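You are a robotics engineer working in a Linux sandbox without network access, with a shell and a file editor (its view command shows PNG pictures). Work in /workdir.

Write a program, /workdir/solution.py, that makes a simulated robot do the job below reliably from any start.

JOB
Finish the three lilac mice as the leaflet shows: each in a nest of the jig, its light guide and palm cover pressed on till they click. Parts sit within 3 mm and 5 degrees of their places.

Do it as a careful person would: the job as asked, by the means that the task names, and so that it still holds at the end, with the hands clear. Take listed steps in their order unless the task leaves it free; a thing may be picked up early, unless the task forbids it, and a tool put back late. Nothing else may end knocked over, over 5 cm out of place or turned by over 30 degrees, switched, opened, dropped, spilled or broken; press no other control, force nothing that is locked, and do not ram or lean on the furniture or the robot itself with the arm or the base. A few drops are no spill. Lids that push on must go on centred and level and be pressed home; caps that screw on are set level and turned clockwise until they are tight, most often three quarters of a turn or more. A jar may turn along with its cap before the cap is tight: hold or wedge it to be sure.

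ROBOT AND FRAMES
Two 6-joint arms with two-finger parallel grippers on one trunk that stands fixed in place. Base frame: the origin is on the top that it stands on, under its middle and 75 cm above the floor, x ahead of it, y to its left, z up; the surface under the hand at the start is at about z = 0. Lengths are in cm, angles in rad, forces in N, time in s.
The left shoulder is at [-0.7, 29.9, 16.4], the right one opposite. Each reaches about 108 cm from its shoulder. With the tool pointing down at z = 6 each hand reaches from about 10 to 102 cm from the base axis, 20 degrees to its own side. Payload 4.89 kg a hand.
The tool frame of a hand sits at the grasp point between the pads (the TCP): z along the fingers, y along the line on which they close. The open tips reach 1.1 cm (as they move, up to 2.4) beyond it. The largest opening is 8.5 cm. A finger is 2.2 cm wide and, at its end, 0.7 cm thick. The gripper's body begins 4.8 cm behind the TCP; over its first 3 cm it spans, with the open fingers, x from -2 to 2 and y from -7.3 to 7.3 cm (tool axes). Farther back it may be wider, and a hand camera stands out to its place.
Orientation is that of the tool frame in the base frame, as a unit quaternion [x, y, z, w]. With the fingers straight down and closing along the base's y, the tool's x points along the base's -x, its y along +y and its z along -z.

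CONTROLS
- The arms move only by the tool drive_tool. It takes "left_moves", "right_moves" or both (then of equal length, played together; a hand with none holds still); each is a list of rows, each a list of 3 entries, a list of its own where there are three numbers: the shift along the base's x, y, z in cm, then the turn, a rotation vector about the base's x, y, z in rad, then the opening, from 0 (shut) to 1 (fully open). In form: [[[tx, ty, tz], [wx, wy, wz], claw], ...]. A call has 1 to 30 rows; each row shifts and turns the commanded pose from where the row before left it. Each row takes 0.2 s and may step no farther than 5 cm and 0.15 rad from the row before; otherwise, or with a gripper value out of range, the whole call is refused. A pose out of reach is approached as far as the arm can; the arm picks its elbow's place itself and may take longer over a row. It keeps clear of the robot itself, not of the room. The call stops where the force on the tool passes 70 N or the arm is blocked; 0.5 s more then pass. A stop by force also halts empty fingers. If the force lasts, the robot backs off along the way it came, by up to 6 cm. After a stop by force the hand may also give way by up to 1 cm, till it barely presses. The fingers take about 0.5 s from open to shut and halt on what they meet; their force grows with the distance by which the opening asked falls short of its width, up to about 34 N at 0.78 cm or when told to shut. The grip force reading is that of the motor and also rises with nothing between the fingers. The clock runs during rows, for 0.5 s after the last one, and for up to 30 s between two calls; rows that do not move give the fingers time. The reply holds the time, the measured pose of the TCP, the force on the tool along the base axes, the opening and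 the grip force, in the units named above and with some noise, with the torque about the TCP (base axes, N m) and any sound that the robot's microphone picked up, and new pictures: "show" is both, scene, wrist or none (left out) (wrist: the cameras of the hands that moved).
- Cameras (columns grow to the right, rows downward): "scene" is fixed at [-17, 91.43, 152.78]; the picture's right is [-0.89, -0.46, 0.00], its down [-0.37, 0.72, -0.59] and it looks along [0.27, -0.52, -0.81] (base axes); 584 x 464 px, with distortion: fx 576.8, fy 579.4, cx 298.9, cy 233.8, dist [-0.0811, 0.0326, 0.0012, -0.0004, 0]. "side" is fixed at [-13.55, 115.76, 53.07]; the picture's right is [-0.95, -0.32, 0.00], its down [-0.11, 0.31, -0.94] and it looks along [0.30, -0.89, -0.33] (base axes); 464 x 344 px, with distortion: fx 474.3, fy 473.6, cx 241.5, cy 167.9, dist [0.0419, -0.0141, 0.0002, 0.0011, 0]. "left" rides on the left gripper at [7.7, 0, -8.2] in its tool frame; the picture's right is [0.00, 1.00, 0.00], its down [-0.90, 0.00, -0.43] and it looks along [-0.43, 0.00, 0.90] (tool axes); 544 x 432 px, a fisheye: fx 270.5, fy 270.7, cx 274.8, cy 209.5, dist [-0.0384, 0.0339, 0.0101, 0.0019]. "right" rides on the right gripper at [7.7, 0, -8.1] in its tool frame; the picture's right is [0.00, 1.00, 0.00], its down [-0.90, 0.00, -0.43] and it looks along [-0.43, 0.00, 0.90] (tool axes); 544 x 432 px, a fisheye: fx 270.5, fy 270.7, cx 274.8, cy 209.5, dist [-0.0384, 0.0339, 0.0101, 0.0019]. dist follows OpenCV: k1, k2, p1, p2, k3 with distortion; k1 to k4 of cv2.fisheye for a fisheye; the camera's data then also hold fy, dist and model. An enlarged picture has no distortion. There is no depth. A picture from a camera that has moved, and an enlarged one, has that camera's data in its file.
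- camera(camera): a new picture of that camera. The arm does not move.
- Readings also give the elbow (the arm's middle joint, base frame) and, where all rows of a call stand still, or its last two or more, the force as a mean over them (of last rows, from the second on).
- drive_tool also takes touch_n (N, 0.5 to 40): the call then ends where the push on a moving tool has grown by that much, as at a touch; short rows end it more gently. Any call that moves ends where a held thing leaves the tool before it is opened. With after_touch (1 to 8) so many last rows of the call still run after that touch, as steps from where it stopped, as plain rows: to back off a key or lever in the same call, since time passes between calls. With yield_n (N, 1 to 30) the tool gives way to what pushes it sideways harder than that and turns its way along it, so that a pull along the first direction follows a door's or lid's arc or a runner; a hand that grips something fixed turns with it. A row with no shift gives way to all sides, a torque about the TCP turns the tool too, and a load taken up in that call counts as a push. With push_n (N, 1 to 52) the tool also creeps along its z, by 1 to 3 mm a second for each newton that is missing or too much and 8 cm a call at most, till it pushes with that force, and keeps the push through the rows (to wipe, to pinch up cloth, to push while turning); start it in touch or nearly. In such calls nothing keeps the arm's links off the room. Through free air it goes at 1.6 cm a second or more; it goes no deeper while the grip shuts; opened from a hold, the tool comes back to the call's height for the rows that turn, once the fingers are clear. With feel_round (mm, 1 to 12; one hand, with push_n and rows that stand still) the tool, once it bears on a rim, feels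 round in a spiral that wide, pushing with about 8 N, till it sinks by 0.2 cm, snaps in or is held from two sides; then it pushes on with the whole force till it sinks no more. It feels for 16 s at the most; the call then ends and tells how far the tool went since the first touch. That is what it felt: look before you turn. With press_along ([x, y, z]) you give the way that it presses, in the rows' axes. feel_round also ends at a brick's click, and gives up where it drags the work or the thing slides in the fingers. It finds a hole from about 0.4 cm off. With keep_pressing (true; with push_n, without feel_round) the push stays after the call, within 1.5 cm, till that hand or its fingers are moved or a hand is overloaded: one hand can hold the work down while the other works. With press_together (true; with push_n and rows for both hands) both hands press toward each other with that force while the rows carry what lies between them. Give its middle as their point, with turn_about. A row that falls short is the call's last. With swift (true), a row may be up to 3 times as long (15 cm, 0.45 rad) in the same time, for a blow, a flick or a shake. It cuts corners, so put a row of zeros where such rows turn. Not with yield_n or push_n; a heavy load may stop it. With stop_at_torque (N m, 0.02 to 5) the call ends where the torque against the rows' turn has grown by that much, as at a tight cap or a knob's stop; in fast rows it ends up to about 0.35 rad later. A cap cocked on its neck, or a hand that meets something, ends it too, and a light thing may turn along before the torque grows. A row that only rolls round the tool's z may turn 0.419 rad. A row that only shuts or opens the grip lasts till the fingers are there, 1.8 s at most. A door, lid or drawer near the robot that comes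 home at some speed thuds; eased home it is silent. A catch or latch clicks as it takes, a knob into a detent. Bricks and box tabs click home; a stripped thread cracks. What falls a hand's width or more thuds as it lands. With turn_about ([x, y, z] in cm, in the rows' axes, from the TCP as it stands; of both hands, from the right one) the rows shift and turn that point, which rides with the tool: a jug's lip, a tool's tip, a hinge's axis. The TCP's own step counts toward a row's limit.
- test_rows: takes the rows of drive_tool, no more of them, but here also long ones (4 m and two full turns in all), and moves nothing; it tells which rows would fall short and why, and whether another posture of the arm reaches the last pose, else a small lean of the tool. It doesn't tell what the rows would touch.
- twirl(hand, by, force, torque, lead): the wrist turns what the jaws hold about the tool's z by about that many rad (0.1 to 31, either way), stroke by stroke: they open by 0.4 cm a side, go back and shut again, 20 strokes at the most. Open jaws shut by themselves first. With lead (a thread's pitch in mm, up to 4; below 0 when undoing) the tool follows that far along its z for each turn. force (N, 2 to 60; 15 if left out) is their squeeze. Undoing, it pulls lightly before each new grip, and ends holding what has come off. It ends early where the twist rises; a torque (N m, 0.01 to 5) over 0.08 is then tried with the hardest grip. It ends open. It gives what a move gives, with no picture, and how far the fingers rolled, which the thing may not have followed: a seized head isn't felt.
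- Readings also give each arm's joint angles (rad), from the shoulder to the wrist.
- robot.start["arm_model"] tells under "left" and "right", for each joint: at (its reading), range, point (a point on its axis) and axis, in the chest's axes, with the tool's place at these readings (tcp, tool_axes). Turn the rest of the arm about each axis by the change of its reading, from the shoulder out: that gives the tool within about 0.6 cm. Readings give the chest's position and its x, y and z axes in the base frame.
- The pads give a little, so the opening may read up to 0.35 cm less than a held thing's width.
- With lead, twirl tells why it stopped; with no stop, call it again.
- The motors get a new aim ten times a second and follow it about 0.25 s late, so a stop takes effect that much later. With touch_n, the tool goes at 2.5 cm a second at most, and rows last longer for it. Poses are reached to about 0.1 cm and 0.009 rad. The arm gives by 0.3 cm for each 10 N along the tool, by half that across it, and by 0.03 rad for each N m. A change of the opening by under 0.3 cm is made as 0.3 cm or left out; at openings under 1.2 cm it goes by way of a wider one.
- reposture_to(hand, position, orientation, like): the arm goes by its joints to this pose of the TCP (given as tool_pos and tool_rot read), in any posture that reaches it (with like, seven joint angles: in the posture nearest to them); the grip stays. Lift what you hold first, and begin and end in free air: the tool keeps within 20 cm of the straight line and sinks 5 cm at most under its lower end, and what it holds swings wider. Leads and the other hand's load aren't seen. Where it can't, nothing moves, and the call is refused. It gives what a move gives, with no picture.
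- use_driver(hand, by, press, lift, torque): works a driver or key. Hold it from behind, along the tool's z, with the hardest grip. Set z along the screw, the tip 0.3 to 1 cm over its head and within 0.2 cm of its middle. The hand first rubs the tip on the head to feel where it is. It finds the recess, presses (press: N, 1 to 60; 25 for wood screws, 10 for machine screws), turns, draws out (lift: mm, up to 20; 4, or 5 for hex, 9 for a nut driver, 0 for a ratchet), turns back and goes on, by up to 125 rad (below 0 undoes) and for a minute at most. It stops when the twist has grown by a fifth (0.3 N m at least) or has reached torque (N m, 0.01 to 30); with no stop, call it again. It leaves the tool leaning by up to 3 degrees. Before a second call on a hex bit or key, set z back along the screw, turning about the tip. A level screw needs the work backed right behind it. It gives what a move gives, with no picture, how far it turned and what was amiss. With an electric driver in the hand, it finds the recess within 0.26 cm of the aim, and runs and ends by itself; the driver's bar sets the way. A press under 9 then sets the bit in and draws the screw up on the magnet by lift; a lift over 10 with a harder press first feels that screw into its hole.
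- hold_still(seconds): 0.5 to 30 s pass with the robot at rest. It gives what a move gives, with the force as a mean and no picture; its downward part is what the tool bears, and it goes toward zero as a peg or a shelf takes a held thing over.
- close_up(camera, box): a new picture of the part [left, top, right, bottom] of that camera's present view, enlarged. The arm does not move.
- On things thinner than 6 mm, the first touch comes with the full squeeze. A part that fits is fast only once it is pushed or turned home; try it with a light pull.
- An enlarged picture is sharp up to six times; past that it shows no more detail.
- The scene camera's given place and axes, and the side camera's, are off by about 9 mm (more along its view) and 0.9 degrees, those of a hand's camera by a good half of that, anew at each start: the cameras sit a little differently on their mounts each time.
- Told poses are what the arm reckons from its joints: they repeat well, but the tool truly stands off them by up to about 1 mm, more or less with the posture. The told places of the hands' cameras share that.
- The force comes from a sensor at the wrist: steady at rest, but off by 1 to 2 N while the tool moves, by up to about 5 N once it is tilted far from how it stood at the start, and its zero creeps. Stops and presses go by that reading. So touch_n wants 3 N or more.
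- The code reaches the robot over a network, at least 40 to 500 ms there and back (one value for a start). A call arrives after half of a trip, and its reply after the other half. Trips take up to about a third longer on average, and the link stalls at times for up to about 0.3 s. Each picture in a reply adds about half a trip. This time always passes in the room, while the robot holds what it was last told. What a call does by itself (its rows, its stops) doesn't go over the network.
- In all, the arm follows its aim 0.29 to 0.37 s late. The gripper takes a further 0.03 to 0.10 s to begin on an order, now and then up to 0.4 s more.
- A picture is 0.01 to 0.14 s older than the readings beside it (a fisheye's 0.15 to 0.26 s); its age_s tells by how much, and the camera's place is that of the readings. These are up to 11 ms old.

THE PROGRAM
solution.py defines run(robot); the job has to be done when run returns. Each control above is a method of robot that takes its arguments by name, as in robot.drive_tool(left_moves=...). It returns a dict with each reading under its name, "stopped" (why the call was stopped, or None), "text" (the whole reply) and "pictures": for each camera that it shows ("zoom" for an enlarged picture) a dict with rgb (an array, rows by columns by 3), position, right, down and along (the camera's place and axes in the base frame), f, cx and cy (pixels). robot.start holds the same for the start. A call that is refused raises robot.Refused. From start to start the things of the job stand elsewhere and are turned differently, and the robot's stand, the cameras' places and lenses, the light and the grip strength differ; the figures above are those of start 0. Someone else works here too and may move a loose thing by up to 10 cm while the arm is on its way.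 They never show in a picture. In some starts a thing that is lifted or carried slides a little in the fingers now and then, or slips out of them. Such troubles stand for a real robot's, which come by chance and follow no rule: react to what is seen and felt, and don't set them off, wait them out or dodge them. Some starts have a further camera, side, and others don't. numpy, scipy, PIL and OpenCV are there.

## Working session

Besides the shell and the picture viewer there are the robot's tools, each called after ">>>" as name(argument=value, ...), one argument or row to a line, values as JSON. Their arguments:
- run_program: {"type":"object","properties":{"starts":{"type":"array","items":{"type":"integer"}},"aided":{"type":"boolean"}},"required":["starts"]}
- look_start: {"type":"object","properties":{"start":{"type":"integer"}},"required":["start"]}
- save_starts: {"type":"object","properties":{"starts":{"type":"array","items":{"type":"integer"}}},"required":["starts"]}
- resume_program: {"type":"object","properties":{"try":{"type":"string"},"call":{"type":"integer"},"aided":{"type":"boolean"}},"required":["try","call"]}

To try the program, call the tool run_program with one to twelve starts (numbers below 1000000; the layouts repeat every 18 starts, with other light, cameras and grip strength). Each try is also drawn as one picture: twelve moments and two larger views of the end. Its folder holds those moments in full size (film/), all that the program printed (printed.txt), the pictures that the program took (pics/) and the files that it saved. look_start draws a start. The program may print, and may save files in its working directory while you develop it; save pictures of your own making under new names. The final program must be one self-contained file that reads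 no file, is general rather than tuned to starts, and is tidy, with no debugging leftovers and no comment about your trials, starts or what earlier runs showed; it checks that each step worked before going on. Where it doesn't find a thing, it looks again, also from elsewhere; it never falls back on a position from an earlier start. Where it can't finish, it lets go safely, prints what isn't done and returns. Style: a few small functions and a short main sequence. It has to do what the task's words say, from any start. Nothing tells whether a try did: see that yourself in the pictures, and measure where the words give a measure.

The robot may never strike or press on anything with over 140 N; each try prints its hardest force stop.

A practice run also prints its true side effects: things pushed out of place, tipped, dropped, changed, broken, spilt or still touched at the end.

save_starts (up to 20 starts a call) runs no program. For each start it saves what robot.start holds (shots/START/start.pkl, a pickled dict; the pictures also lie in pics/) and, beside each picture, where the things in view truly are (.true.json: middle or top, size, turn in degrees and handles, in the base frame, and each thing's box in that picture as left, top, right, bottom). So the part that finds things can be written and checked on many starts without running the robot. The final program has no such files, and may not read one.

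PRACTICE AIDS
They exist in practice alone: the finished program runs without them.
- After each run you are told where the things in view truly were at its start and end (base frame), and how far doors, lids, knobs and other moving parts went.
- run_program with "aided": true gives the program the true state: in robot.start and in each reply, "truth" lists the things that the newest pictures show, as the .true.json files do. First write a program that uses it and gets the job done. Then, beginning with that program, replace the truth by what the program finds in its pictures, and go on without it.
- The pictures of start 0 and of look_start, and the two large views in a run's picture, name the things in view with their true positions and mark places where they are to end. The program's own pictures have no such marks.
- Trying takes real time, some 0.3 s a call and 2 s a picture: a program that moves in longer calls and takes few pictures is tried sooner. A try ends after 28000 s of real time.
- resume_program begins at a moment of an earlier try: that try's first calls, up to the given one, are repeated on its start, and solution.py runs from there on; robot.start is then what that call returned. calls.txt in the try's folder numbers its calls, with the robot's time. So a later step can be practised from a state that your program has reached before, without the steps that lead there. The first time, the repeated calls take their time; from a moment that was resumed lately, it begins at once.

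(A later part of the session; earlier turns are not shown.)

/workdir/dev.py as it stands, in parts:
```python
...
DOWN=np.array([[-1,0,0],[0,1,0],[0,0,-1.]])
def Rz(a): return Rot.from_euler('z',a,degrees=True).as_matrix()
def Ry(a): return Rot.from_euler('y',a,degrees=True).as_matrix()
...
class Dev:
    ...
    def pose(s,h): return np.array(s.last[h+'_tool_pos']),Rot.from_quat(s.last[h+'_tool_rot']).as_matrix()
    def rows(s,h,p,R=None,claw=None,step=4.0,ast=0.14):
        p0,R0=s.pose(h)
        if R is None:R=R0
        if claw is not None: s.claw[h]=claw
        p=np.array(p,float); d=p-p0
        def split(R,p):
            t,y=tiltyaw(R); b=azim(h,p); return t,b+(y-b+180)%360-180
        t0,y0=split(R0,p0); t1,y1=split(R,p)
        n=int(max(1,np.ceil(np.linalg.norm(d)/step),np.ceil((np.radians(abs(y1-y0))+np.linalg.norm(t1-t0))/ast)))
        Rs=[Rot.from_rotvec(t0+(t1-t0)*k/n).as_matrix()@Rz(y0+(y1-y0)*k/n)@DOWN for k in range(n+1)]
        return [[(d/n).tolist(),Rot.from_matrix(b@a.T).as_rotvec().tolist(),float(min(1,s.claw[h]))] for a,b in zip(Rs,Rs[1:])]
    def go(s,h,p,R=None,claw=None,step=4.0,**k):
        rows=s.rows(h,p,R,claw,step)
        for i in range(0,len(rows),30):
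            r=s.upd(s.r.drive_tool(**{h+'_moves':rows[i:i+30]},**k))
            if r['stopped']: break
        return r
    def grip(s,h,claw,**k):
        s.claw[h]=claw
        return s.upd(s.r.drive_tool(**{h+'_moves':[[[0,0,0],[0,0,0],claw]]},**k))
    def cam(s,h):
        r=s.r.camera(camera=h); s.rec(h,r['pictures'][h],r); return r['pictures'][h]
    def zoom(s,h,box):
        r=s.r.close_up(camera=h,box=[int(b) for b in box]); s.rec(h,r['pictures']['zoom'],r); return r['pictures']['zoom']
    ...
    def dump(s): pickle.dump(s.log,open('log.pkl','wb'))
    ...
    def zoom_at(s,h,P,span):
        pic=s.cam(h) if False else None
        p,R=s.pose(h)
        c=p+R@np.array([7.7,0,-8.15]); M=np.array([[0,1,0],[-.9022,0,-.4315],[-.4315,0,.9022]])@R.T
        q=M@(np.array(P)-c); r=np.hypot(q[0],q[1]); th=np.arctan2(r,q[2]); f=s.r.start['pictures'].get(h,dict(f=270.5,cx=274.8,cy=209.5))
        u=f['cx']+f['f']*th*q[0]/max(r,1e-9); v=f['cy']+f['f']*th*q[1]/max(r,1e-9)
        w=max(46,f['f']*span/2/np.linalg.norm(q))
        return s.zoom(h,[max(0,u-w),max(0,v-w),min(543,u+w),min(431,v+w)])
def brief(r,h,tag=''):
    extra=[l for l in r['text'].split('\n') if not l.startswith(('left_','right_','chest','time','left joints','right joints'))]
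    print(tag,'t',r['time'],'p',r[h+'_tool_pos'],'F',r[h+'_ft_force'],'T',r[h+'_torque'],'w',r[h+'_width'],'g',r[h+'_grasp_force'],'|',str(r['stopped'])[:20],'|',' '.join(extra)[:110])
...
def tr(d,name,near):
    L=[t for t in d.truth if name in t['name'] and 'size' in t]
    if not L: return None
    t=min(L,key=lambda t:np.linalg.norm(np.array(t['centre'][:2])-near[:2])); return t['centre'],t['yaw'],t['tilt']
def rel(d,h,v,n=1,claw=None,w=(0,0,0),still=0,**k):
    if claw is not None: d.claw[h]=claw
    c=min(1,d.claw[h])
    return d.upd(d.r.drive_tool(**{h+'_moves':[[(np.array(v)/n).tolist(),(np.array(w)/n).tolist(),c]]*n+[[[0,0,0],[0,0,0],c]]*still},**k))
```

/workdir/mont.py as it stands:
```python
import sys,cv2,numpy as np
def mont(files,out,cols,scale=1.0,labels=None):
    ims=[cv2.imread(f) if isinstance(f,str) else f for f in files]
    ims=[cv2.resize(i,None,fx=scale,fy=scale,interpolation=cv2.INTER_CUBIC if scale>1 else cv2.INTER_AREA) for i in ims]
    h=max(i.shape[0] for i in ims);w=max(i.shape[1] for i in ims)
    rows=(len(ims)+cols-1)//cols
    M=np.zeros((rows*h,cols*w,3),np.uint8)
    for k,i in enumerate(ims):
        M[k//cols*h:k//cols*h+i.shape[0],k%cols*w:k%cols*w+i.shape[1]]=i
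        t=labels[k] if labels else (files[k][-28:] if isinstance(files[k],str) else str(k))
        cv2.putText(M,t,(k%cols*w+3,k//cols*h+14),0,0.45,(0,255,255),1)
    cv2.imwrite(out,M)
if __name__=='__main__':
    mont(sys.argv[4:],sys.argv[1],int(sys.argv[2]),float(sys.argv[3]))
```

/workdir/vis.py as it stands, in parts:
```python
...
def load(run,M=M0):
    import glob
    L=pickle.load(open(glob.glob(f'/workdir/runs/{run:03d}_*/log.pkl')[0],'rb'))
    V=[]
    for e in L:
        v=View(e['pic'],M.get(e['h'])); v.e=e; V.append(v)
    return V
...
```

View /workdir/v/a.png

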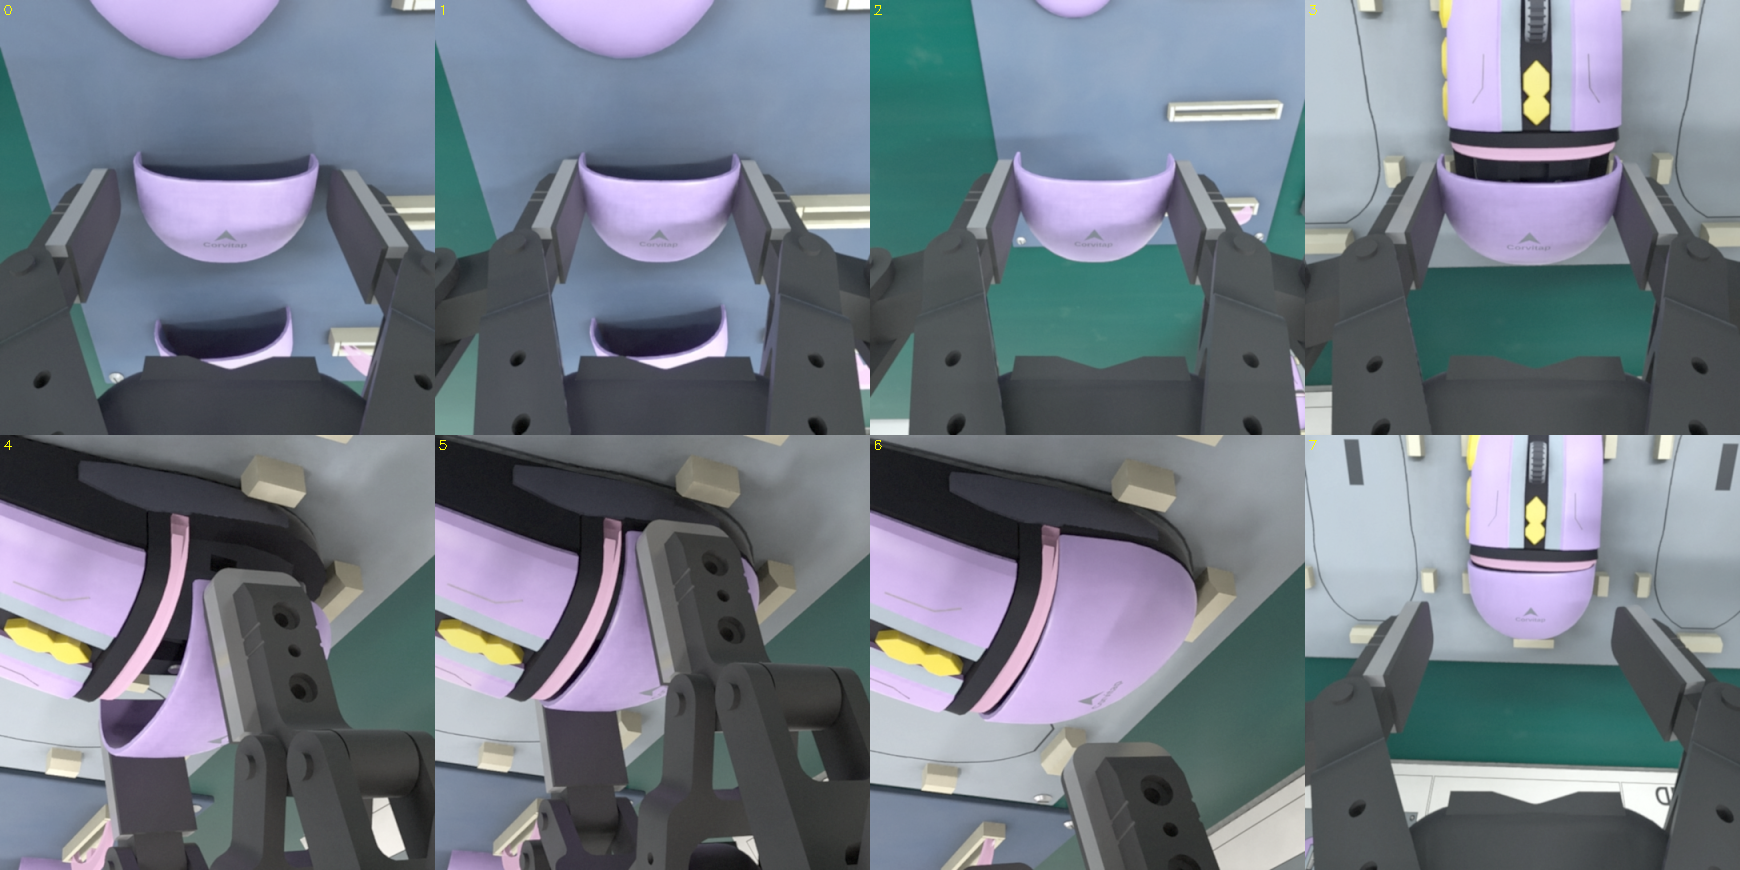

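```bash
cd /workdir; tail -1 runs/011_start0/calls.txt; cat > solution.py <<'E'
import sys; sys.path.insert(0,'/workdir')
from dev import *
def run(robot):
    d=Dev(robot); h='right'; N=np.array([41,-10,4])
    rel(d,'left',[-2,6,-1],2)
    def look(): d.zoom_at('left',N,10); print('   ',tr(d,'cover',N),tr(d,'lilac mouse',N))
    d.go(h,[41.3,-10.1,9],DOWN,claw=0); d.grip(h,0); look()
    r=rel(d,h,[0,0,-2.5],15,touch_n=4); brief(r,h,'down'); look()
    for k in range(20):
        r=rel(d,h,[0,0,-.1]); brief(r,h,'press')
        if r['right_ft_force'][2]>42: break
    look()
    rel(d,h,[0,0,6],2,claw=1); look();d.zoom(h,[140,130,410,400])
    d.dump()
E
```

```text
112 165.7 s close_up
```

>>> resume_program(
  try="011_start0",
  call=111,
  aided=true,
)

```text
start 0: the program ran to its end; ended at 200 s after 29 calls; force stops 0; side effects: none; picture: runs/012_start0/film.png
truly, at the start (base frame, cm): bare lilac mouse middle [26.8, 18.0, 1.9], turned -22.0 degrees; bare lilac mouse middle [42.2, 19.2, 1.9], turned -19.0 degrees; bare lilac mouse middle [23.6, 35.3, 1.9], turned 176.0 degrees; pink light guide middle [28.8, -33.8, 1.6], turned -90.0 degrees; lilac palm cover middle [28.0, -43.6, 1.6], turned -89.0 degrees; pink light guide middle [37.0, -33.8, 1.6], turned -90.0 degrees; lilac palm cover middle [36.7, -42.6, 1.6], turned -92.0 degrees; pink light guide middle [45.2, -33.8, 1.6], turned -90.0 degrees; lilac palm cover middle [45.7, -42.6, 1.6], turned -82.0 degrees; left mouse button middle [43.1, 16.1, 2.7], turned to -0.0 degrees (shut 0.0, open 1.0); yellow speed button middle [41.9, 18.3, 3.4], slid to -0.0 (shut 0.0, open 0.1); scroll wheel middle [41.1, 16.0, 2.4], turned to -0.0 degrees (shut 0.0, open 360.0);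 yellow thumb button middle [44.7, 17.0, 2.2], slid to -0.0 (shut 0.0, open 0.1); leaflet middle [65.3, -10.2, 13.3], turned -90.0 degrees; right mouse button middle [39.6, 17.3, 2.7], turned to -0.0 degrees (shut 0.0, open 1.0); yellow thumb button middle [29.2, 15.7, 2.2], slid to -0.0 (shut 0.0, open 0.1)
truly, at the end (base frame, cm): bare lilac mouse middle [26.8, 18.0, 1.9], turned -22.0 degrees; bare lilac mouse middle [37.6, -9.8, 2.9], turned -90.0 degrees; bare lilac mouse middle [23.6, 35.3, 1.9], turned 176.0 degrees; pink light guide middle [28.8, -33.8, 1.6], turned -90.0 degrees; lilac palm cover middle [28.0, -43.6, 1.6], turned -89.0 degrees; pink light guide middle [38.7, -9.8, 3.8], turned -90.0 degrees; lilac palm cover middle [41.5, -9.8, 3.4], turned -88.0 degrees; pink light guide middle [45.2, -33.8, 1.6], turned -90.0 degrees; lilac palm cover middle [45.7, -42.6, 1.6], turned -82.0 degrees; yellow speed button middle [36.6, -9.8, 4.4], slid to -0.0 (shut 0.0, open 0.1); yellow thumb button middle [36.4, -12.9, 3.2], slid to -0.0 (shut 0.0, open 0.1); left mouse button middle [35.0, -11.6, 3.7], turned to -0.0 degrees (shut 0.0, open 1.0); right mouse button middle [34.9, -8.0, 3.7], turned to -0.0 degrees (shut 0.0, open 1.0); scroll wheel middle [34.2, -9.8, 3.4], turned to -0.0 degrees (shut 0.0, open 360.0); left mouse button middle [27.5, 14.9, 2.7], turned to -0.0 degrees (shut 0.0, open 1.0); yellow thumb button middle [29.2, 15.7, 2.2], slid to -0.0 (shut 0.0, open 0.1)
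truly, parts that move: left mouse button turns from 0 (shut) to 1 (open) degrees: -0 at the start, -0 to -0 on the way, -0 at the end; yellow speed button slides from 0 (shut) to 1 (open) mm: -0 at the start, -0 to -0 on the way, -0 at the end; scroll wheel turns from 0 (shut) to 360 (open) degrees: -0 at the start, -0 to -0 on the way, -0 at the end; yellow thumb button slides from 0 (shut) to 1 (open) mm: -0 at the start, -0 to -0 on the way, -0 at the end; right mouse button turns from 0 (shut) to 1 (open) degrees: -0 at the start, -0 to -0 on the way, -0 at the end; left mouse button turns from 0 (shut) to 1 (open) degrees: -0 at the start, -0 to -0 on the way, -0 at the end; scroll wheel turns from 0 (shut) to 360 (open) degrees: -0 at the start, -0 to -0 on the way, -0 at the end; left mouse button turns from 0 (shut) to 1 (open) degrees: -0 at the start, -0 to -0 on the way, -0 at the end
    ([41.5, -10.2, 3.6], -90.0, 0) ([37.6, -10.1, 2.9], -91.0, 0)
down t 173.2 p [41.27, -10.14, 7.47] F [0.0, 0.4, 1.2] T [-0.02, -0.03, 0.03] w 0.0 g 27.2 | stopped in row 11 (r | stopped in row 11 (right hand): the force on the tool changed by as much as was asked; the commanded pose now 
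    ([41.5, -10.2, 3.6], -90.0, 0) ([37.6, -10.1, 2.9], -91.0, 0)
press t 174.9 p [41.27, -10.14, 7.45] F [0.0, 0.4, 2.9] T [-0.05, 0.03, 0.02] w 0.0 g 24.3 | None | 
press t 176.1 p [41.28, -10.13, 7.43] F [-0.3, 0.0, 5.5] T [-0.03, 0.09, 0.03] w 0.0 g 23.8 | None | 
press t 177.3 p [41.3, -10.11, 7.42] F [-1.3, 0.0, 8.2] T [-0.08, 0.09, 0.03] w 0.0 g 24.5 | None | 
press t 178.5 p [41.3, -10.1, 7.42] F [-1.1, -0.3, 8.3] T [0.01, 0.1, 0.03] w 0.0 g 23.8 | None | 
press t 179.8 p [41.32, -10.09, 7.43] F [-2.0, -0.7, 10.8] T [-0.05, 0.17, 0.03] w 0.0 g 23.7 | None | 
press t 180.9 p [41.32, -10.08, 7.42] F [-2.7, -1.1, 13.6] T [-0.07, 0.21, 0.03] w 0.0 g 23.8 | None | 
press t 182.2 p [41.28, -10.08, 7.39] F [-1.8, -0.4, 15.4] T [-0.05, 0.22, 0.02] w 0.0 g 23.1 | None | 
press t 183.4 p [41.29, -10.06, 7.32] F [-4.2, -0.8, 18.0] T [-0.03, 0.33, 0.02] w 0.0 g 24.0 | None | 
press t 184.6 p [41.3, -10.08, 7.31] F [-5.0, 0.1, 19.1] T [-0.04, 0.35, 0.02] w 0.0 g 24.1 | None | 
press t 185.8 p [41.29, -10.1, 7.28] F [-4.7, -2.7, 21.8] T [-0.07, 0.38, 0.05] w 0.0 g 23.8 | None | heard: snap
press t 187.0 p [41.3, -10.1, 7.28] F [-4.6, -3.2, 24.4] T [-0.09, 0.46, 0.05] w 0.0 g 23.9 | None | 
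press t 188.2 p [41.31, -10.1, 7.28] F [-5.6, -3.7, 26.9] T [-0.1, 0.45, 0.05] w 0.0 g 23.5 | None | 
press t 189.4 p [41.31, -10.09, 7.27] F [-6.3, -3.8, 29.5] T [-0.13, 0.47, 0.05] w 0.0 g 24.1 | None | 
press t 190.7 p [41.31, -10.09, 7.27] F [-4.1, -2.6, 31.8] T [-0.1, 0.45, 0.05] w 0.0 g 23.6 | None | 
press t 191.9 p [41.32, -10.09, 7.27] F [-4.2, -2.9, 34.1] T [-0.1, 0.52, 0.05] w 0.0 g 23.9 | None | 
press t 193.1 p [41.32, -10.09, 7.27] F [-4.7, -3.3, 36.8] T [-0.08, 0.58, 0.06] w 0.0 g 23.6 | None | 
press t 194.3 p [41.31, -10.09, 7.27] F [-5.6, -3.8, 39.1] T [-0.09, 0.58, 0.06] w 0.0 g 23.8 | None | 
press t 195.6 p [41.32, -10.09, 7.27] F [-6.0, -3.9, 42.0] T [-0.13, 0.65, 0.06] w 0.0 g 23.8 | None | 
press t 196.8 p [41.32, -10.08, 7.27] F [-6.5, -4.3, 44.6] T [-0.13, 0.71, 0.07] w 0.0 g 24.0 | None | 
    ([41.5, -10.2, 3.4], -90.0, 0) ([37.7, -10.1, 2.9], -91.0, 0)
    ([41.5, -9.8, 3.4], -88.0, 0) ([37.6, -9.8, 2.9], -90.0, 0)
```

>>> save_starts(
  starts=[20,22,26,32,35,38,41,49,50,53,67,70,86,103,116,125,142,158,170,191],
)

```text
shots/20: start.pkl, pics/000_scene.true.json, pics/000_right.true.json, pics/000_left.true.json, pics/000_side.true.json
shots/22: start.pkl, pics/000_scene.true.json, pics/000_right.true.json, pics/000_left.true.json, pics/000_side.true.json
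shots/26: start.pkl, pics/000_scene.true.json, pics/000_right.true.json, pics/000_left.true.json, pics/000_side.true.json
shots/32: start.pkl, pics/000_scene.true.json, pics/000_right.true.json, pics/000_left.true.json, pics/000_side.true.json
shots/35: start.pkl, pics/000_scene.true.json, pics/000_right.true.json, pics/000_left.true.json, pics/000_side.true.json
shots/38: start.pkl, pics/000_scene.true.json, pics/000_right.true.json, pics/000_left.true.json, pics/000_side.true.json
shots/41: start.pkl, pics/000_scene.true.json, pics/000_right.true.json, pics/000_left.true.json, pics/000_side.true.json
shots/49: start.pkl, pics/000_scene.true.json, pics/000_right.true.json, pics/000_left.true.json, pics/000_side.true.json
shots/50: start.pkl, pics/000_scene.true.json, pics/000_right.true.json, pics/000_left.true.json, pics/000_side.true.json
shots/53: start.pkl, pics/000_scene.true.json, pics/000_right.true.json, pics/000_left.true.json, pics/000_side.true.json
shots/67: start.pkl, pics/000_scene.true.json, pics/000_right.true.json, pics/000_left.true.json, pics/000_side.true.json
shots/70: start.pkl, pics/000_scene.true.json, pics/000_right.true.json, pics/000_left.true.json, pics/000_side.true.json
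shots/86: start.pkl, pics/000_scene.true.json, pics/000_right.true.json, pics/000_left.true.json, pics/000_side.true.json
shots/103: start.pkl, pics/000_scene.true.json, pics/000_right.true.json, pics/000_left.true.json, pics/000_side.true.json
shots/116: start.pkl, pics/000_scene.true.json, pics/000_right.true.json, pics/000_left.true.json, pics/000_side.true.json
shots/125: start.pkl, pics/000_scene.true.json, pics/000_right.true.json, pics/000_left.true.json, pics/000_side.true.json
shots/142: start.pkl, pics/000_scene.true.json, pics/000_right.true.json, pics/000_left.true.json, pics/000_side.true.json
shots/158: start.pkl, pics/000_scene.true.json, pics/000_right.true.json, pics/000_left.true.json, pics/000_side.true.json
shots/170: start.pkl, pics/000_scene.true.json, pics/000_right.true.json, pics/000_left.true.json, pics/000_side.true.json
shots/191: start.pkl, pics/000_scene.true.json, pics/000_right.true.json, pics/000_left.true.json, pics/000_side.true.json
```

```bash
cd /workdir; python3 mont.py v/a.png 6 .56 shots/{1,2,3,4,5,6,8,10,11,13,14,15,16,17,20,22,26,32,35,38,41,49,50,53}/pics/000_right.png; python3 - <<'E'
import pickle,glob,json
import numpy as np
for f in sorted(glob.glob('shots/*/start.pkl'),key=lambda f:int(f.split('/')[1])):
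    s=int(f.split('/')[1]); d=pickle.load(open(f,'rb')); p=d['pictures']; m=d['arm_model']
    if s in(0,1,2,8,20,26,38,41,170,191,125): print(s,s%18,d['left_tool_pos'],d['chest position'],m['left']['point'][0],m['right']['point'][0],[(k,p[k]['rgb'].shape[:2],p[k]['f'],p[k].get('model')) for k in p],np.round(p['scene']['position']))
E
```

```text
0 0 [47.35, 3.65, 29.45] [-0.0, 0.02, 16.41] [6.0, 42.0, 0.0] [6.0, -42.0, 0.0] [('scene', (464, 584), 576.8, 'radial'), ('right', (432, 544), 270.5, 'fisheye'), ('left', (432, 544), 270.5, 'fisheye'), ('side', (344, 464), 474.3, 'radial')] [-17.  91. 153.]
1 1 [55.19, 10.29, 24.24] [0.01, 0.01, 16.4] [6.0, 42.0, 0.0] [6.0, -42.0, 0.0] [('scene', (464, 584), 576.8, 'radial'), ('right', (432, 544), 270.5, 'fisheye'), ('left', (432, 544), 270.5, 'fisheye'), ('side', (344, 464), 344.9, 'radial')] [ 17. 110.  91.]
2 2 [55.83, 5.62, 28.22] [0.01, -0.0, 16.4] [6.0, 42.0, 0.0] [6.0, -42.0, 0.0] [('scene', (464, 584), 576.8, 'radial'), ('right', (432, 544), 270.5, 'fisheye'), ('left', (432, 544), 270.5, 'fisheye'), ('side', (344, 464), 474.3, 'radial')] [ 17. 124.  81.]
8 8 [45.94, 65.61, 31.63] [-0.0, 0.01, 16.4] [6.0, 42.0, 0.0] [6.0, -42.0, 0.0] [('scene', (464, 584), 394.8, 'radial'), ('right', (432, 544), 270.5, 'fisheye'), ('left', (432, 544), 270.5, 'fisheye'), ('side', (344, 464), 402.9, 'radial')] [ -1. -20.  98.]
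20 2 [55.72, 6.61, 30.05] [0.0, 0.01, 16.4] [6.0, 42.0, 0.0] [6.0, -42.0, 0.0] [('scene', (464, 584), 576.8, 'radial'), ('right', (432, 544), 270.5, 'fisheye'), ('left', (432, 544), 270.5, 'fisheye'), ('side', (344, 464), 452.4, 'radial')] [ -36. -118.  144.]
26 8 [50.98, 61.82, 31.79] [-0.01, -0.0, 16.41] [6.0, 42.0, 0.0] [6.0, -42.0, 0.0] [('scene', (464, 584), 397.8, 'radial'), ('right', (432, 544), 270.5, 'fisheye'), ('left', (432, 544), 270.5, 'fisheye'), ('side', (344, 464), 474.3, 'radial')] [-12. -18.  96.]
38 2 [64.13, 8.72, 28.41] [-0.0, -0.0, 16.41] [6.0, 42.0, 0.0] [6.0, -42.0, 0.0] [('scene', (464, 584), 429.1, 'radial'), ('right', (432, 544), 270.5, 'fisheye'), ('left', (432, 544), 270.5, 'fisheye'), ('side', (344, 464), 474.3, 'radial')] [28. 92. 66.]
41 5 [54.11, 14.81, 33.31] [0.0, 0.01, 16.4] [6.0, 42.0, 0.0] [6.0, -42.0, 0.0] [('scene', (464, 584), 576.8, 'radial'), ('right', (432, 544), 270.5, 'fisheye'), ('left', (432, 544), 270.5, 'fisheye'), ('side', (344, 464), 446.9, 'radial')] [  2. -84. 107.]
125 17 [47.33, -3.67, 29.32] [-0.02, 0.01, 16.38] [6.0, 42.0, 0.0] [6.0, -42.0, 0.0] [('scene', (464, 584), 411.5, 'radial'), ('right', (432, 544), 270.5, 'fisheye'), ('left', (432, 544), 270.5, 'fisheye'), ('side', (344, 464), 474.3, 'radial')] [49. 73. 88.]
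170 8 [54.5, 59.53, 33.9] [0.0, 0.0, 16.38] [6.0, 42.0, 0.0] [6.0, -42.0, 0.0] [('scene', (464, 584), 377.8, 'radial'), ('right', (432, 544), 270.5, 'fisheye'), ('left', (432, 544), 270.5, 'fisheye'), ('side', (344, 464), 409.0, 'radial')] [-10. -14.  97.]
191 11 [56.11, 0.39, 33.04] [-0.01, -0.01, 16.41] [6.0, 42.0, 0.0] [6.0, -42.0, 0.0] [('scene', (464, 584), 374.4, 'radial'), ('right', (432, 544), 270.5, 'fisheye'), ('left', (432, 544), 270.5, 'fisheye'), ('side', (344, 464), 474.3, 'radial')] [ -2. -56.  90.]
```

View /workdir/v/a.png

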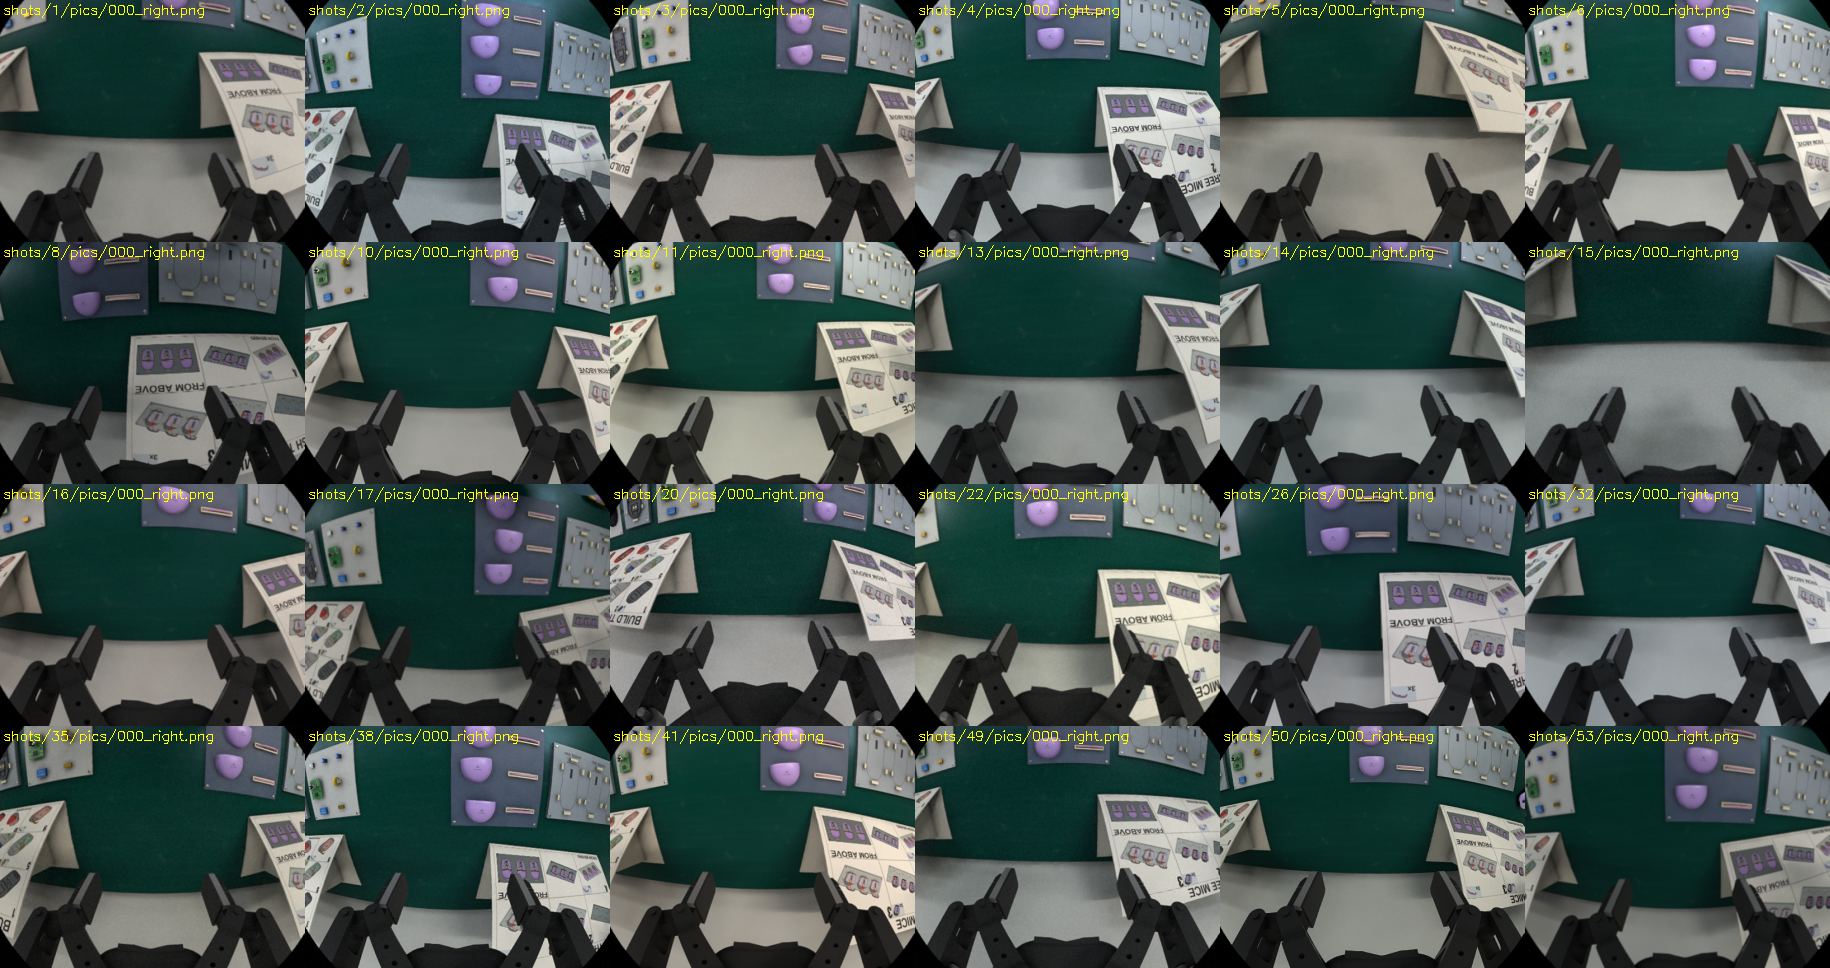

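```bash
cd /workdir; python3 - <<'E'
import json,glob,pickle
M={}
for s in range(18):
    T={}
    for f in glob.glob(f'shots/{s}/pics/*.true.json'):
        for t in json.load(open(f))['things']:
            if t['name']=='bare lilac mouse': T[tuple(t['centre'][:2])]=t['yaw']+90
    M[s]=[(*k,(v+180)%360-180) for k,v in sorted(T.items())]
pickle.dump(M,open('mice.pkl','wb'))
E
cat > solution.py <<'E'
import sys,time; sys.path.insert(0,'/workdir')
from dev import *
def run(robot):
    d=Dev(robot)
    for h in('left','right'):
        p=d.pose(h)[0]; d.go(h,[p[0],p[1],38])
    d.go('right',[35,-55,38],DOWN)
    d.go('left',[35,5,38],Ry(25)@DOWN); d.cam('left')
    d.go('left',[32,5,30],Ry(75)@DOWN); d.cam('left')
    d.go('left',[25,20,25],Rz(50)@Ry(65)@DOWN); d.cam('left')
    d.go('left',[40,25,25],DOWN)
    def test(h,p,R):
        rows=d.rows(h,p+[0,0,12],R,step=40,ast=.8)+[[[0,0,-12],[0,0,0],1]]
        return robot.test_rows(**{h+'_moves':rows})['text']
    for p in([6,0,3],[9,0,3],[12,0,3],[8,0,20],[5,0,20],[0,0,20],[0,10,3],[0,15,3]):
        for yaw in(0,90,-90): print(p,yaw,test('left',np.array(p),Rz(yaw)@DOWN)[:130])
    t=time.time()
    for s,L in pickle.load(open('/workdir/mice.pkl','rb')).items():
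        for x,y,a in L:
            out=''
            for flip in(0,180):
                for tilt in(20,0,40,-20):
                    T=Rz(a)@Ry(tilt)@Rz(flip)@DOWN; p=np.array([x,y,0])+Rz(a)@[1.3,0,.7]-T[:,2]*1.75
                    r=test('left',p,T); out+='Y' if 'every' in r else '-'
                out+=' '
            print(s,x,y,a,round(np.hypot(x-6,y-42)),out,r[:120] if 'every' not in r else '')
    print(time.time()-t)
    d.dump()
E
sed -i 's/def rows(s,h,p,R=None,claw=None,step=4.0,ast=0.14)/def rows(s,h,p,R=None,claw=None,step=4.0,ast=0.14)/' dev.py
```

```text
(no output)
```

>>> run_program(
  starts=[14],
)

```text
start 14: the program ran to its end; ended at 76 s after 466 calls; force stops 0; side effects: none; picture: runs/014_start14/film.png
truly, at the start (base frame, cm): bare lilac mouse middle [41.3, 20.6, 1.9], turned 35.0 degrees; bare lilac mouse middle [10.9, 0.2, 1.9], turned -166.0 degrees; bare lilac mouse middle [22.6, 37.0, 1.9], turned -35.0 degrees; pink light guide middle [23.8, -28.8, 1.6], turned -90.0 degrees; lilac palm cover middle [22.7, -38.6, 1.6], turned -93.0 degrees; pink light guide middle [32.0, -28.8, 1.6], turned -90.0 degrees; lilac palm cover middle [31.9, -39.3, 1.6], turned -87.0 degrees; pink light guide middle [40.2, -28.8, 1.6], turned -90.0 degrees; lilac palm cover middle [40.3, -38.9, 1.6], turned -88.0 degrees; leaflet middle [60.9, 0.9, 13.3], turned -95.0 degrees; scroll wheel middle [43.2, 17.7, 2.4], turned to -0.0 degrees (shut 0.0, open 360.0); left mouse button middle [44.3, 19.4, 2.7], turned to -0.0 degrees (shut 0.0, open 1.0); right mouse button middle [41.3, 17.3, 2.7], turned to -0.0 degrees (shut 0.0, open 1.0); yellow speed button middle [41.8, 19.8, 3.4], slid to -0.0 (shut 0.0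, open 0.1)
truly, at the end (base frame, cm): bare lilac mouse middle [41.3, 20.6, 1.9], turned 35.0 degrees; bare lilac mouse middle [10.9, 0.2, 1.9], turned -166.0 degrees; bare lilac mouse middle [22.6, 37.0, 1.9], turned -35.0 degrees; pink light guide middle [23.8, -28.8, 1.6], turned -90.0 degrees; lilac palm cover middle [22.7, -38.6, 1.6], turned -93.0 degrees; pink light guide middle [32.0, -28.8, 1.6], turned -90.0 degrees; lilac palm cover middle [31.9, -39.3, 1.6], turned -87.0 degrees; pink light guide middle [40.2, -28.8, 1.6], turned -90.0 degrees; lilac palm cover middle [40.3, -38.9, 1.6], turned -88.0 degrees; yellow speed button middle [41.8, 19.8, 3.4], slid to -0.0 (shut 0.0, open 0.1); left mouse button middle [44.3, 19.4, 2.7], turned to -0.0 degrees (shut 0.0, open 1.0); right mouse button middle [41.3, 17.3, 2.7], turned to -0.0 degrees (shut 0.0, open 1.0); scroll wheel middle [43.2, 17.7, 2.4], turned to -0.0 degrees (shut 0.0, open 360.0); left mouse button middle [22.6, 33.8, 2.7], turned to -0.0 degrees (shut 0.0, open 1.0); yellow speed button middle [22.1, 36.2, 3.4], slid to -0.0 (shut 0.0, open 0.1); scroll wheel middle [20.7, 34.2, 2.4], turned to -0.0 degrees (shut 0.0, open 360.0)
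truly, parts that move: scroll wheel turns from 0 (shut) to 360 (open) degrees: -0 at the start, -0 to -0 on the way, -0 at the end; left mouse button turns from 0 (shut) to 1 (open) degrees: -0 at the start, -0 to -0 on the way, -0 at the end; right mouse button turns from 0 (shut) to 1 (open) degrees: -0 at the start, -0 to -0 on the way, -0 at the end; yellow speed button slides from 0 (shut) to 1 (open) mm: -0 at the start, -0 to -0 on the way, -0 at the end; right mouse button turns from 0 (shut) to 1 (open) degrees: -0 at the start, -0 to -0 on the way, -0 at the end; right mouse button turns from 0 (shut) to 1 (open) degrees: -0 at the start, -0 to -0 on the way, -0 at the end; scroll wheel turns from 0 (shut) to 360 (open) degrees: -0 at the start, -0 to -0 on the way, -0 at the end; scroll wheel turns from 0 (shut) to 360 (open) degrees: -0 at the start, -0 to -0 on the way, -0 at the end
1.9 cm and 0.175 rad; no c
6 43.5 16.3 -135.0 45 YYYY YYYY  
7 23.0 40.0 -174.0 17 ---Y ---Y  
7 26.9 20.9 -146.0 30 YYYY YYYY  
7 53.9 21.6 109.0 52 YYYY YYYY  
8 9.9 24.9 43.0 18 ---- ----  left hand would fall short: row 5 (row 5: the arm would meet the robot's body; short by 3.9 cm and 0.0 rad; no clear pos
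8 14.9 72.9 43.0 32 YYY- YYY-  left hand would fall short: row 3, 4, 5, 6, 7 (row 3: the arm would meet the robot's body; short by 3.9 cm and 0.262 rad
8 32.8 61.5 8.0 33 YYYY YYYY  
9 21.9 13.6 132.0 33 -Y-Y -Y-Y  
9 37.2 25.2 -119.0 35 YYYY YYYY  
9 44.7 41.4 179.0 39 YY-Y YY-Y  
10 14.1 10.5 -9.0 33 YYYY YYYY  
10 21.8 36.2 -133.0 17 ---- ----  left hand would fall short: row 2, 3 (row 2: the arm would meet the robot's body; short by 2.4 cm and 0.087 rad; no clea
10 42.6 18.4 179.0 44 YYYY YYYY  
11 33.0 24.4 178.0 32 -Y-Y -Y-Y  
11 41.6 11.8 8.0 47 YYYY YYYY  
11 53.5 32.6 -63.0 48 YYYY YYYY  
12 34.3 25.1 10.0 33 YYYY YYYY  
12 41.5 39.0 18.0 36 YYYY ----  left hand would fall short: row 4, 5 (row 4: joint 6 at its end (1 is at the shoulder); short by 0.4 cm and 0.052 rad; a
12 45.4 12.5 9.0 49 YYYY YYYY  
13 5.2 18.4 178.0 24 --YY --YY  
13 21.7 42.6 -10.0 16 Y-Y- Y-Y-  left hand would fall short: row 4, 5, 6 (row 4: the arm would meet the robot's body; short by 4.0 cm and 0.436 rad; no c
13 29.9 54.7 15.0 27 YYY- YYY-  left hand would fall short: row 6 (row 6: the arm would meet the robot's body; short by 8.0 cm and 0.0 rad; another post
14 10.9 0.2 -76.0 42 YY-- YY--  left hand would fall short: row 4 (row 4: the arm would meet the robot's body; short by 3.8 cm and 0.0 rad; no clear pos
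14 22.6 37.0 55.0 17 ---- ----  left hand would fall short: row 5 (row 5: the arm would meet the robot's body; short by 9.6 cm and 0.0 rad; no clear pos
14 41.3 20.6 125.0 41 YY-Y YY-Y  
15 13.7 26.8 -176.0 17 ---- ----  left hand would fall short: row 1, 2 (row 1: the arm would meet the robot's body; short by 2.3 cm and 0.035 rad; no clea
15 34.0 19.1 -22.0 36 YYYY -Y-Y  
15 40.3 39.0 -68.0 34 YYYY YYYY  
16 13.8 0.6 -121.0 42 YY-Y YY-Y  
16 38.0 27.1 -111.0 35 YYYY YYYY  
16 39.6 48.7 37.0 34 YYYY ---Y  
17 13.2 -8.8 83.0 51 YYY- YYY-  left hand would fall short: row 3, 4 (row 3: the arm would meet the other arm; short by 1.4 cm and 0.052 rad; another po
17 13.8 26.4 164.0 17 ---- ----  left hand would fall short: row 2 (row 2: the arm would meet the robot's body; short by 9.8 cm and 0.0 rad; no clear pos
17 35.2 46.3 156.0 30 -Y-Y -Y-Y  
124.8984489440918
```

```bash
cd /workdir; cut -c1-125 runs/013_start14/printed.txt | sed 's/left hand would fall short//; s/every row is in reach/ok/; s/the arm would//' | grep -v "YYYY YYYY"; python3 - <<'E'
from vis import *
from mont import mont
V=load(13,{})
mont([v.rgb[...,::-1] for v in V],'v/a.png',3,1)
E
```

```text
cut: runs/013_start14/printed.txt: No such file or directory
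Traceback (most recent call last):
  File "<stdin>", line 3, in <module>
  File "/workdir/vis.py", line 46, in load
    L=pickle.load(open(glob.glob(f'/workdir/runs/{run:03d}_*/log.pkl')[0],'rb'))
                       ~~~~~~~~~~~~~~~~~~~~~~~~~~~~~~~~~~~~~~~~~~~~~~~^^^
IndexError: list index out of range
```

View /workdir/v/a.png

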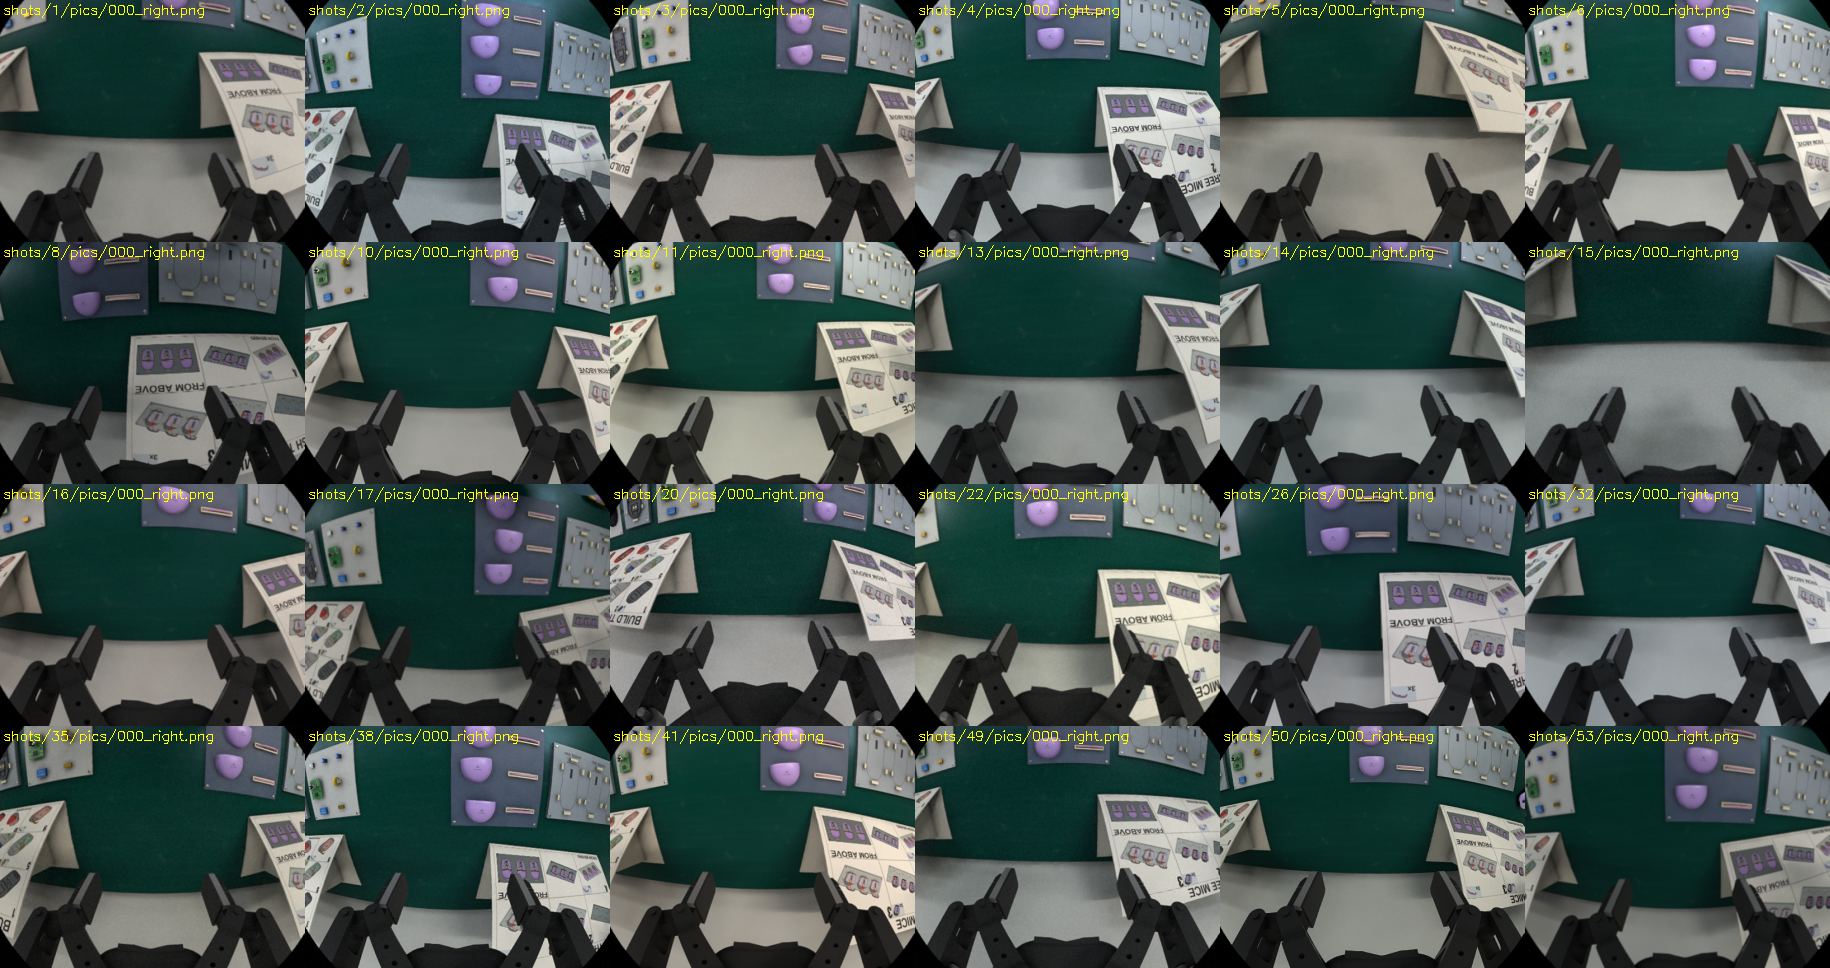

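```bash
cd /workdir; head -24 runs/014_start14/printed.txt | sed 's/left hand would fall short//; s/every row is in reach/ok/; s/the arm would//' | cut -c1-70 | paste - - - | cut -c1-200;  tail -n +25 runs/014_start14/printed.txt | head -21 | cut -c1-36 | grep -v "YYYY YYYY"; python3 - <<'E'
from vis import *
from mont import mont
V=load(14,{})
mont([v.rgb[...,::-1] for v in V],'v/c.png',3,1)
E
```

```text
[6, 0, 3] 0 : row 2, 3 (row 2:  meet the robot's body; short by 2.4 cm	[6, 0, 3] 90 : row 2, 3 (row 2:  meet the robot's body; short by 1.7 c	[6, 0, 3] -90 : row 2, 3 (row 2:  meet the robot's body; s
[9, 0, 3] 0 : row 3 (row 3:  meet the robot's body; short by 7.6 cm an	[9, 0, 3] 90 : row 3 (row 3:  meet the robot's body; short by 5.4 cm a	[9, 0, 3] -90 : row 3 (row 3:  meet the robot's body; shor
[12, 0, 3] 0 ok	[12, 0, 3] 90 ok	[12, 0, 3] -90 ok
[8, 0, 20] 0 ok	[8, 0, 20] 90 ok	[8, 0, 20] -90 ok
[5, 0, 20] 0 : row 3 (row 3:  meet the robot's body; short by 7.5 cm a	[5, 0, 20] 90 : row 3 (row 3:  meet the robot's body; short by 4.6 cm 	[5, 0, 20] -90 : row 3 (row 3:  meet the robot's body; sho
[0, 0, 20] 0 : row 2, 3 (row 2:  meet the robot's body; short by 4.5 c	[0, 0, 20] 90 : row 2, 3 (row 2:  meet the robot's body; short by 3.5 	[0, 0, 20] -90 : row 2, 3 (row 2:  meet the robot's body; 
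[0, 10, 3] 0 : row 3 (row 3:  meet the robot's body; short by 3.0 cm a	[0, 10, 3] 90 : row 3 (row 3:  meet the robot's body; short by 10.1 cm	[0, 10, 3] -90 ok
[0, 15, 3] 0 ok	[0, 15, 3] 90 ok	[0, 15, 3] -90 ok
0 23.6 35.3 -94.0 19 --Y- --Y-  left
1 18.2 31.6 156.0 16 ---- ----  left
2 30.1 35.3 21.0 25 YYY- -Y--  left 
3 24.4 29.7 4.0 22 Y-Y- ----  left h
4 13.9 3.5 119.0 39 ---- YY-Y  
4 30.3 33.0 -17.0 26 YYY- YYY-  left
5 23.6 20.2 -169.0 28 -Y-Y -Y-Y  
5 29.8 38.5 6.0 24 YYY- YYY-  left h
6 21.5 36.8 -57.0 16 Y-Y- Y-Y-  left
```

View /workdir/v/c.png

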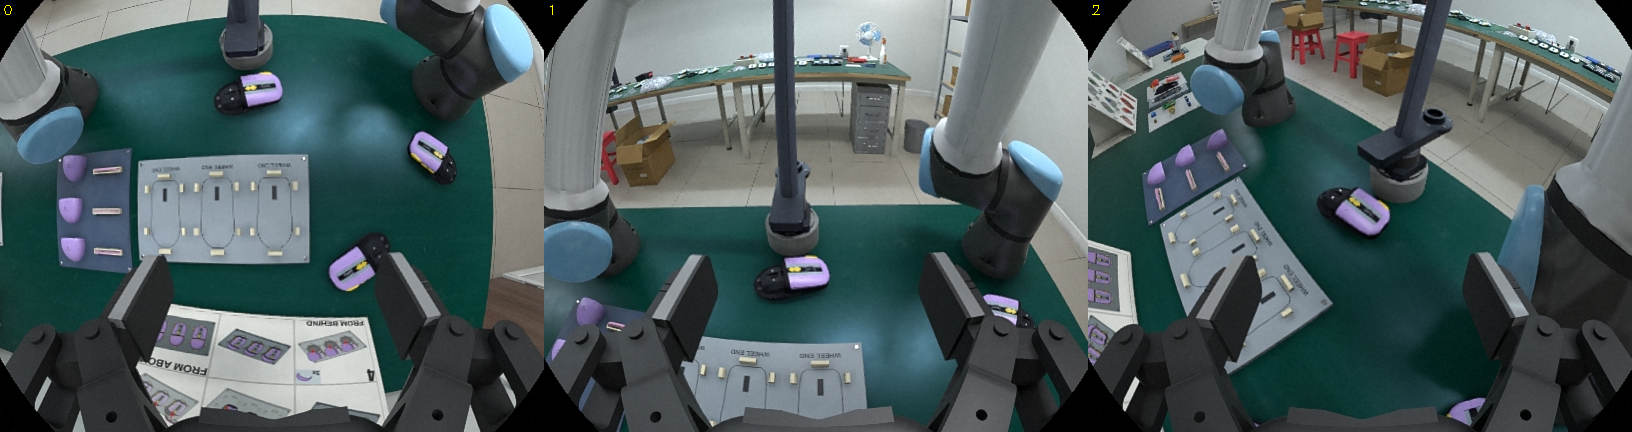

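```bash
cd /workdir; cat > solution.py <<'E'
import sys,time; sys.path.insert(0,'/workdir')
from dev import *
def run(robot):
    d=Dev(robot)
    for h in('left','right'):
        p=d.pose(h)[0]; d.go(h,[p[0],p[1],38])
    for p in([42,42,38],[35,68,38],[15,82,38],[-15,76,38]): d.go('left',p,DOWN)
    print(d.last['left_joint angles'],d.last['left_elbow'])
    d.go('right',[35,0,25],DOWN)
    def test(h,p,R):
        rows=d.rows(h,p+[0,0,8],R,step=40,ast=.8)+[[[0,0,-8],[0,0,0],1]]
        return robot.test_rows(**{h+'_moves':rows})['text']
    for s,L in pickle.load(open('/workdir/mice.pkl','rb')).items():
        for x,y,a in L:
            if np.hypot(x-6,y-42)>24.5: continue
            out=''; why=set()
            for flip in(0,180):
                for tilt in(20,0,-20):
                    T=Rz(a)@Ry(tilt)@Rz(flip)@DOWN; p=np.array([x,y,0])+Rz(a)@[1.3,0,.7]-T[:,2]*1.75
                    r=test('right',p,T); out+='Y' if 'every' in r else '-'
                    if 'every' not in r: why.add(r.split(': ')[2].split(';')[0][-16:])
                out+=' '
            print(s,x,y,a,round(np.hypot(x-6,y-42)),out,why)
    robot.camera(camera='scene')
E
```

```text
(no output)
```

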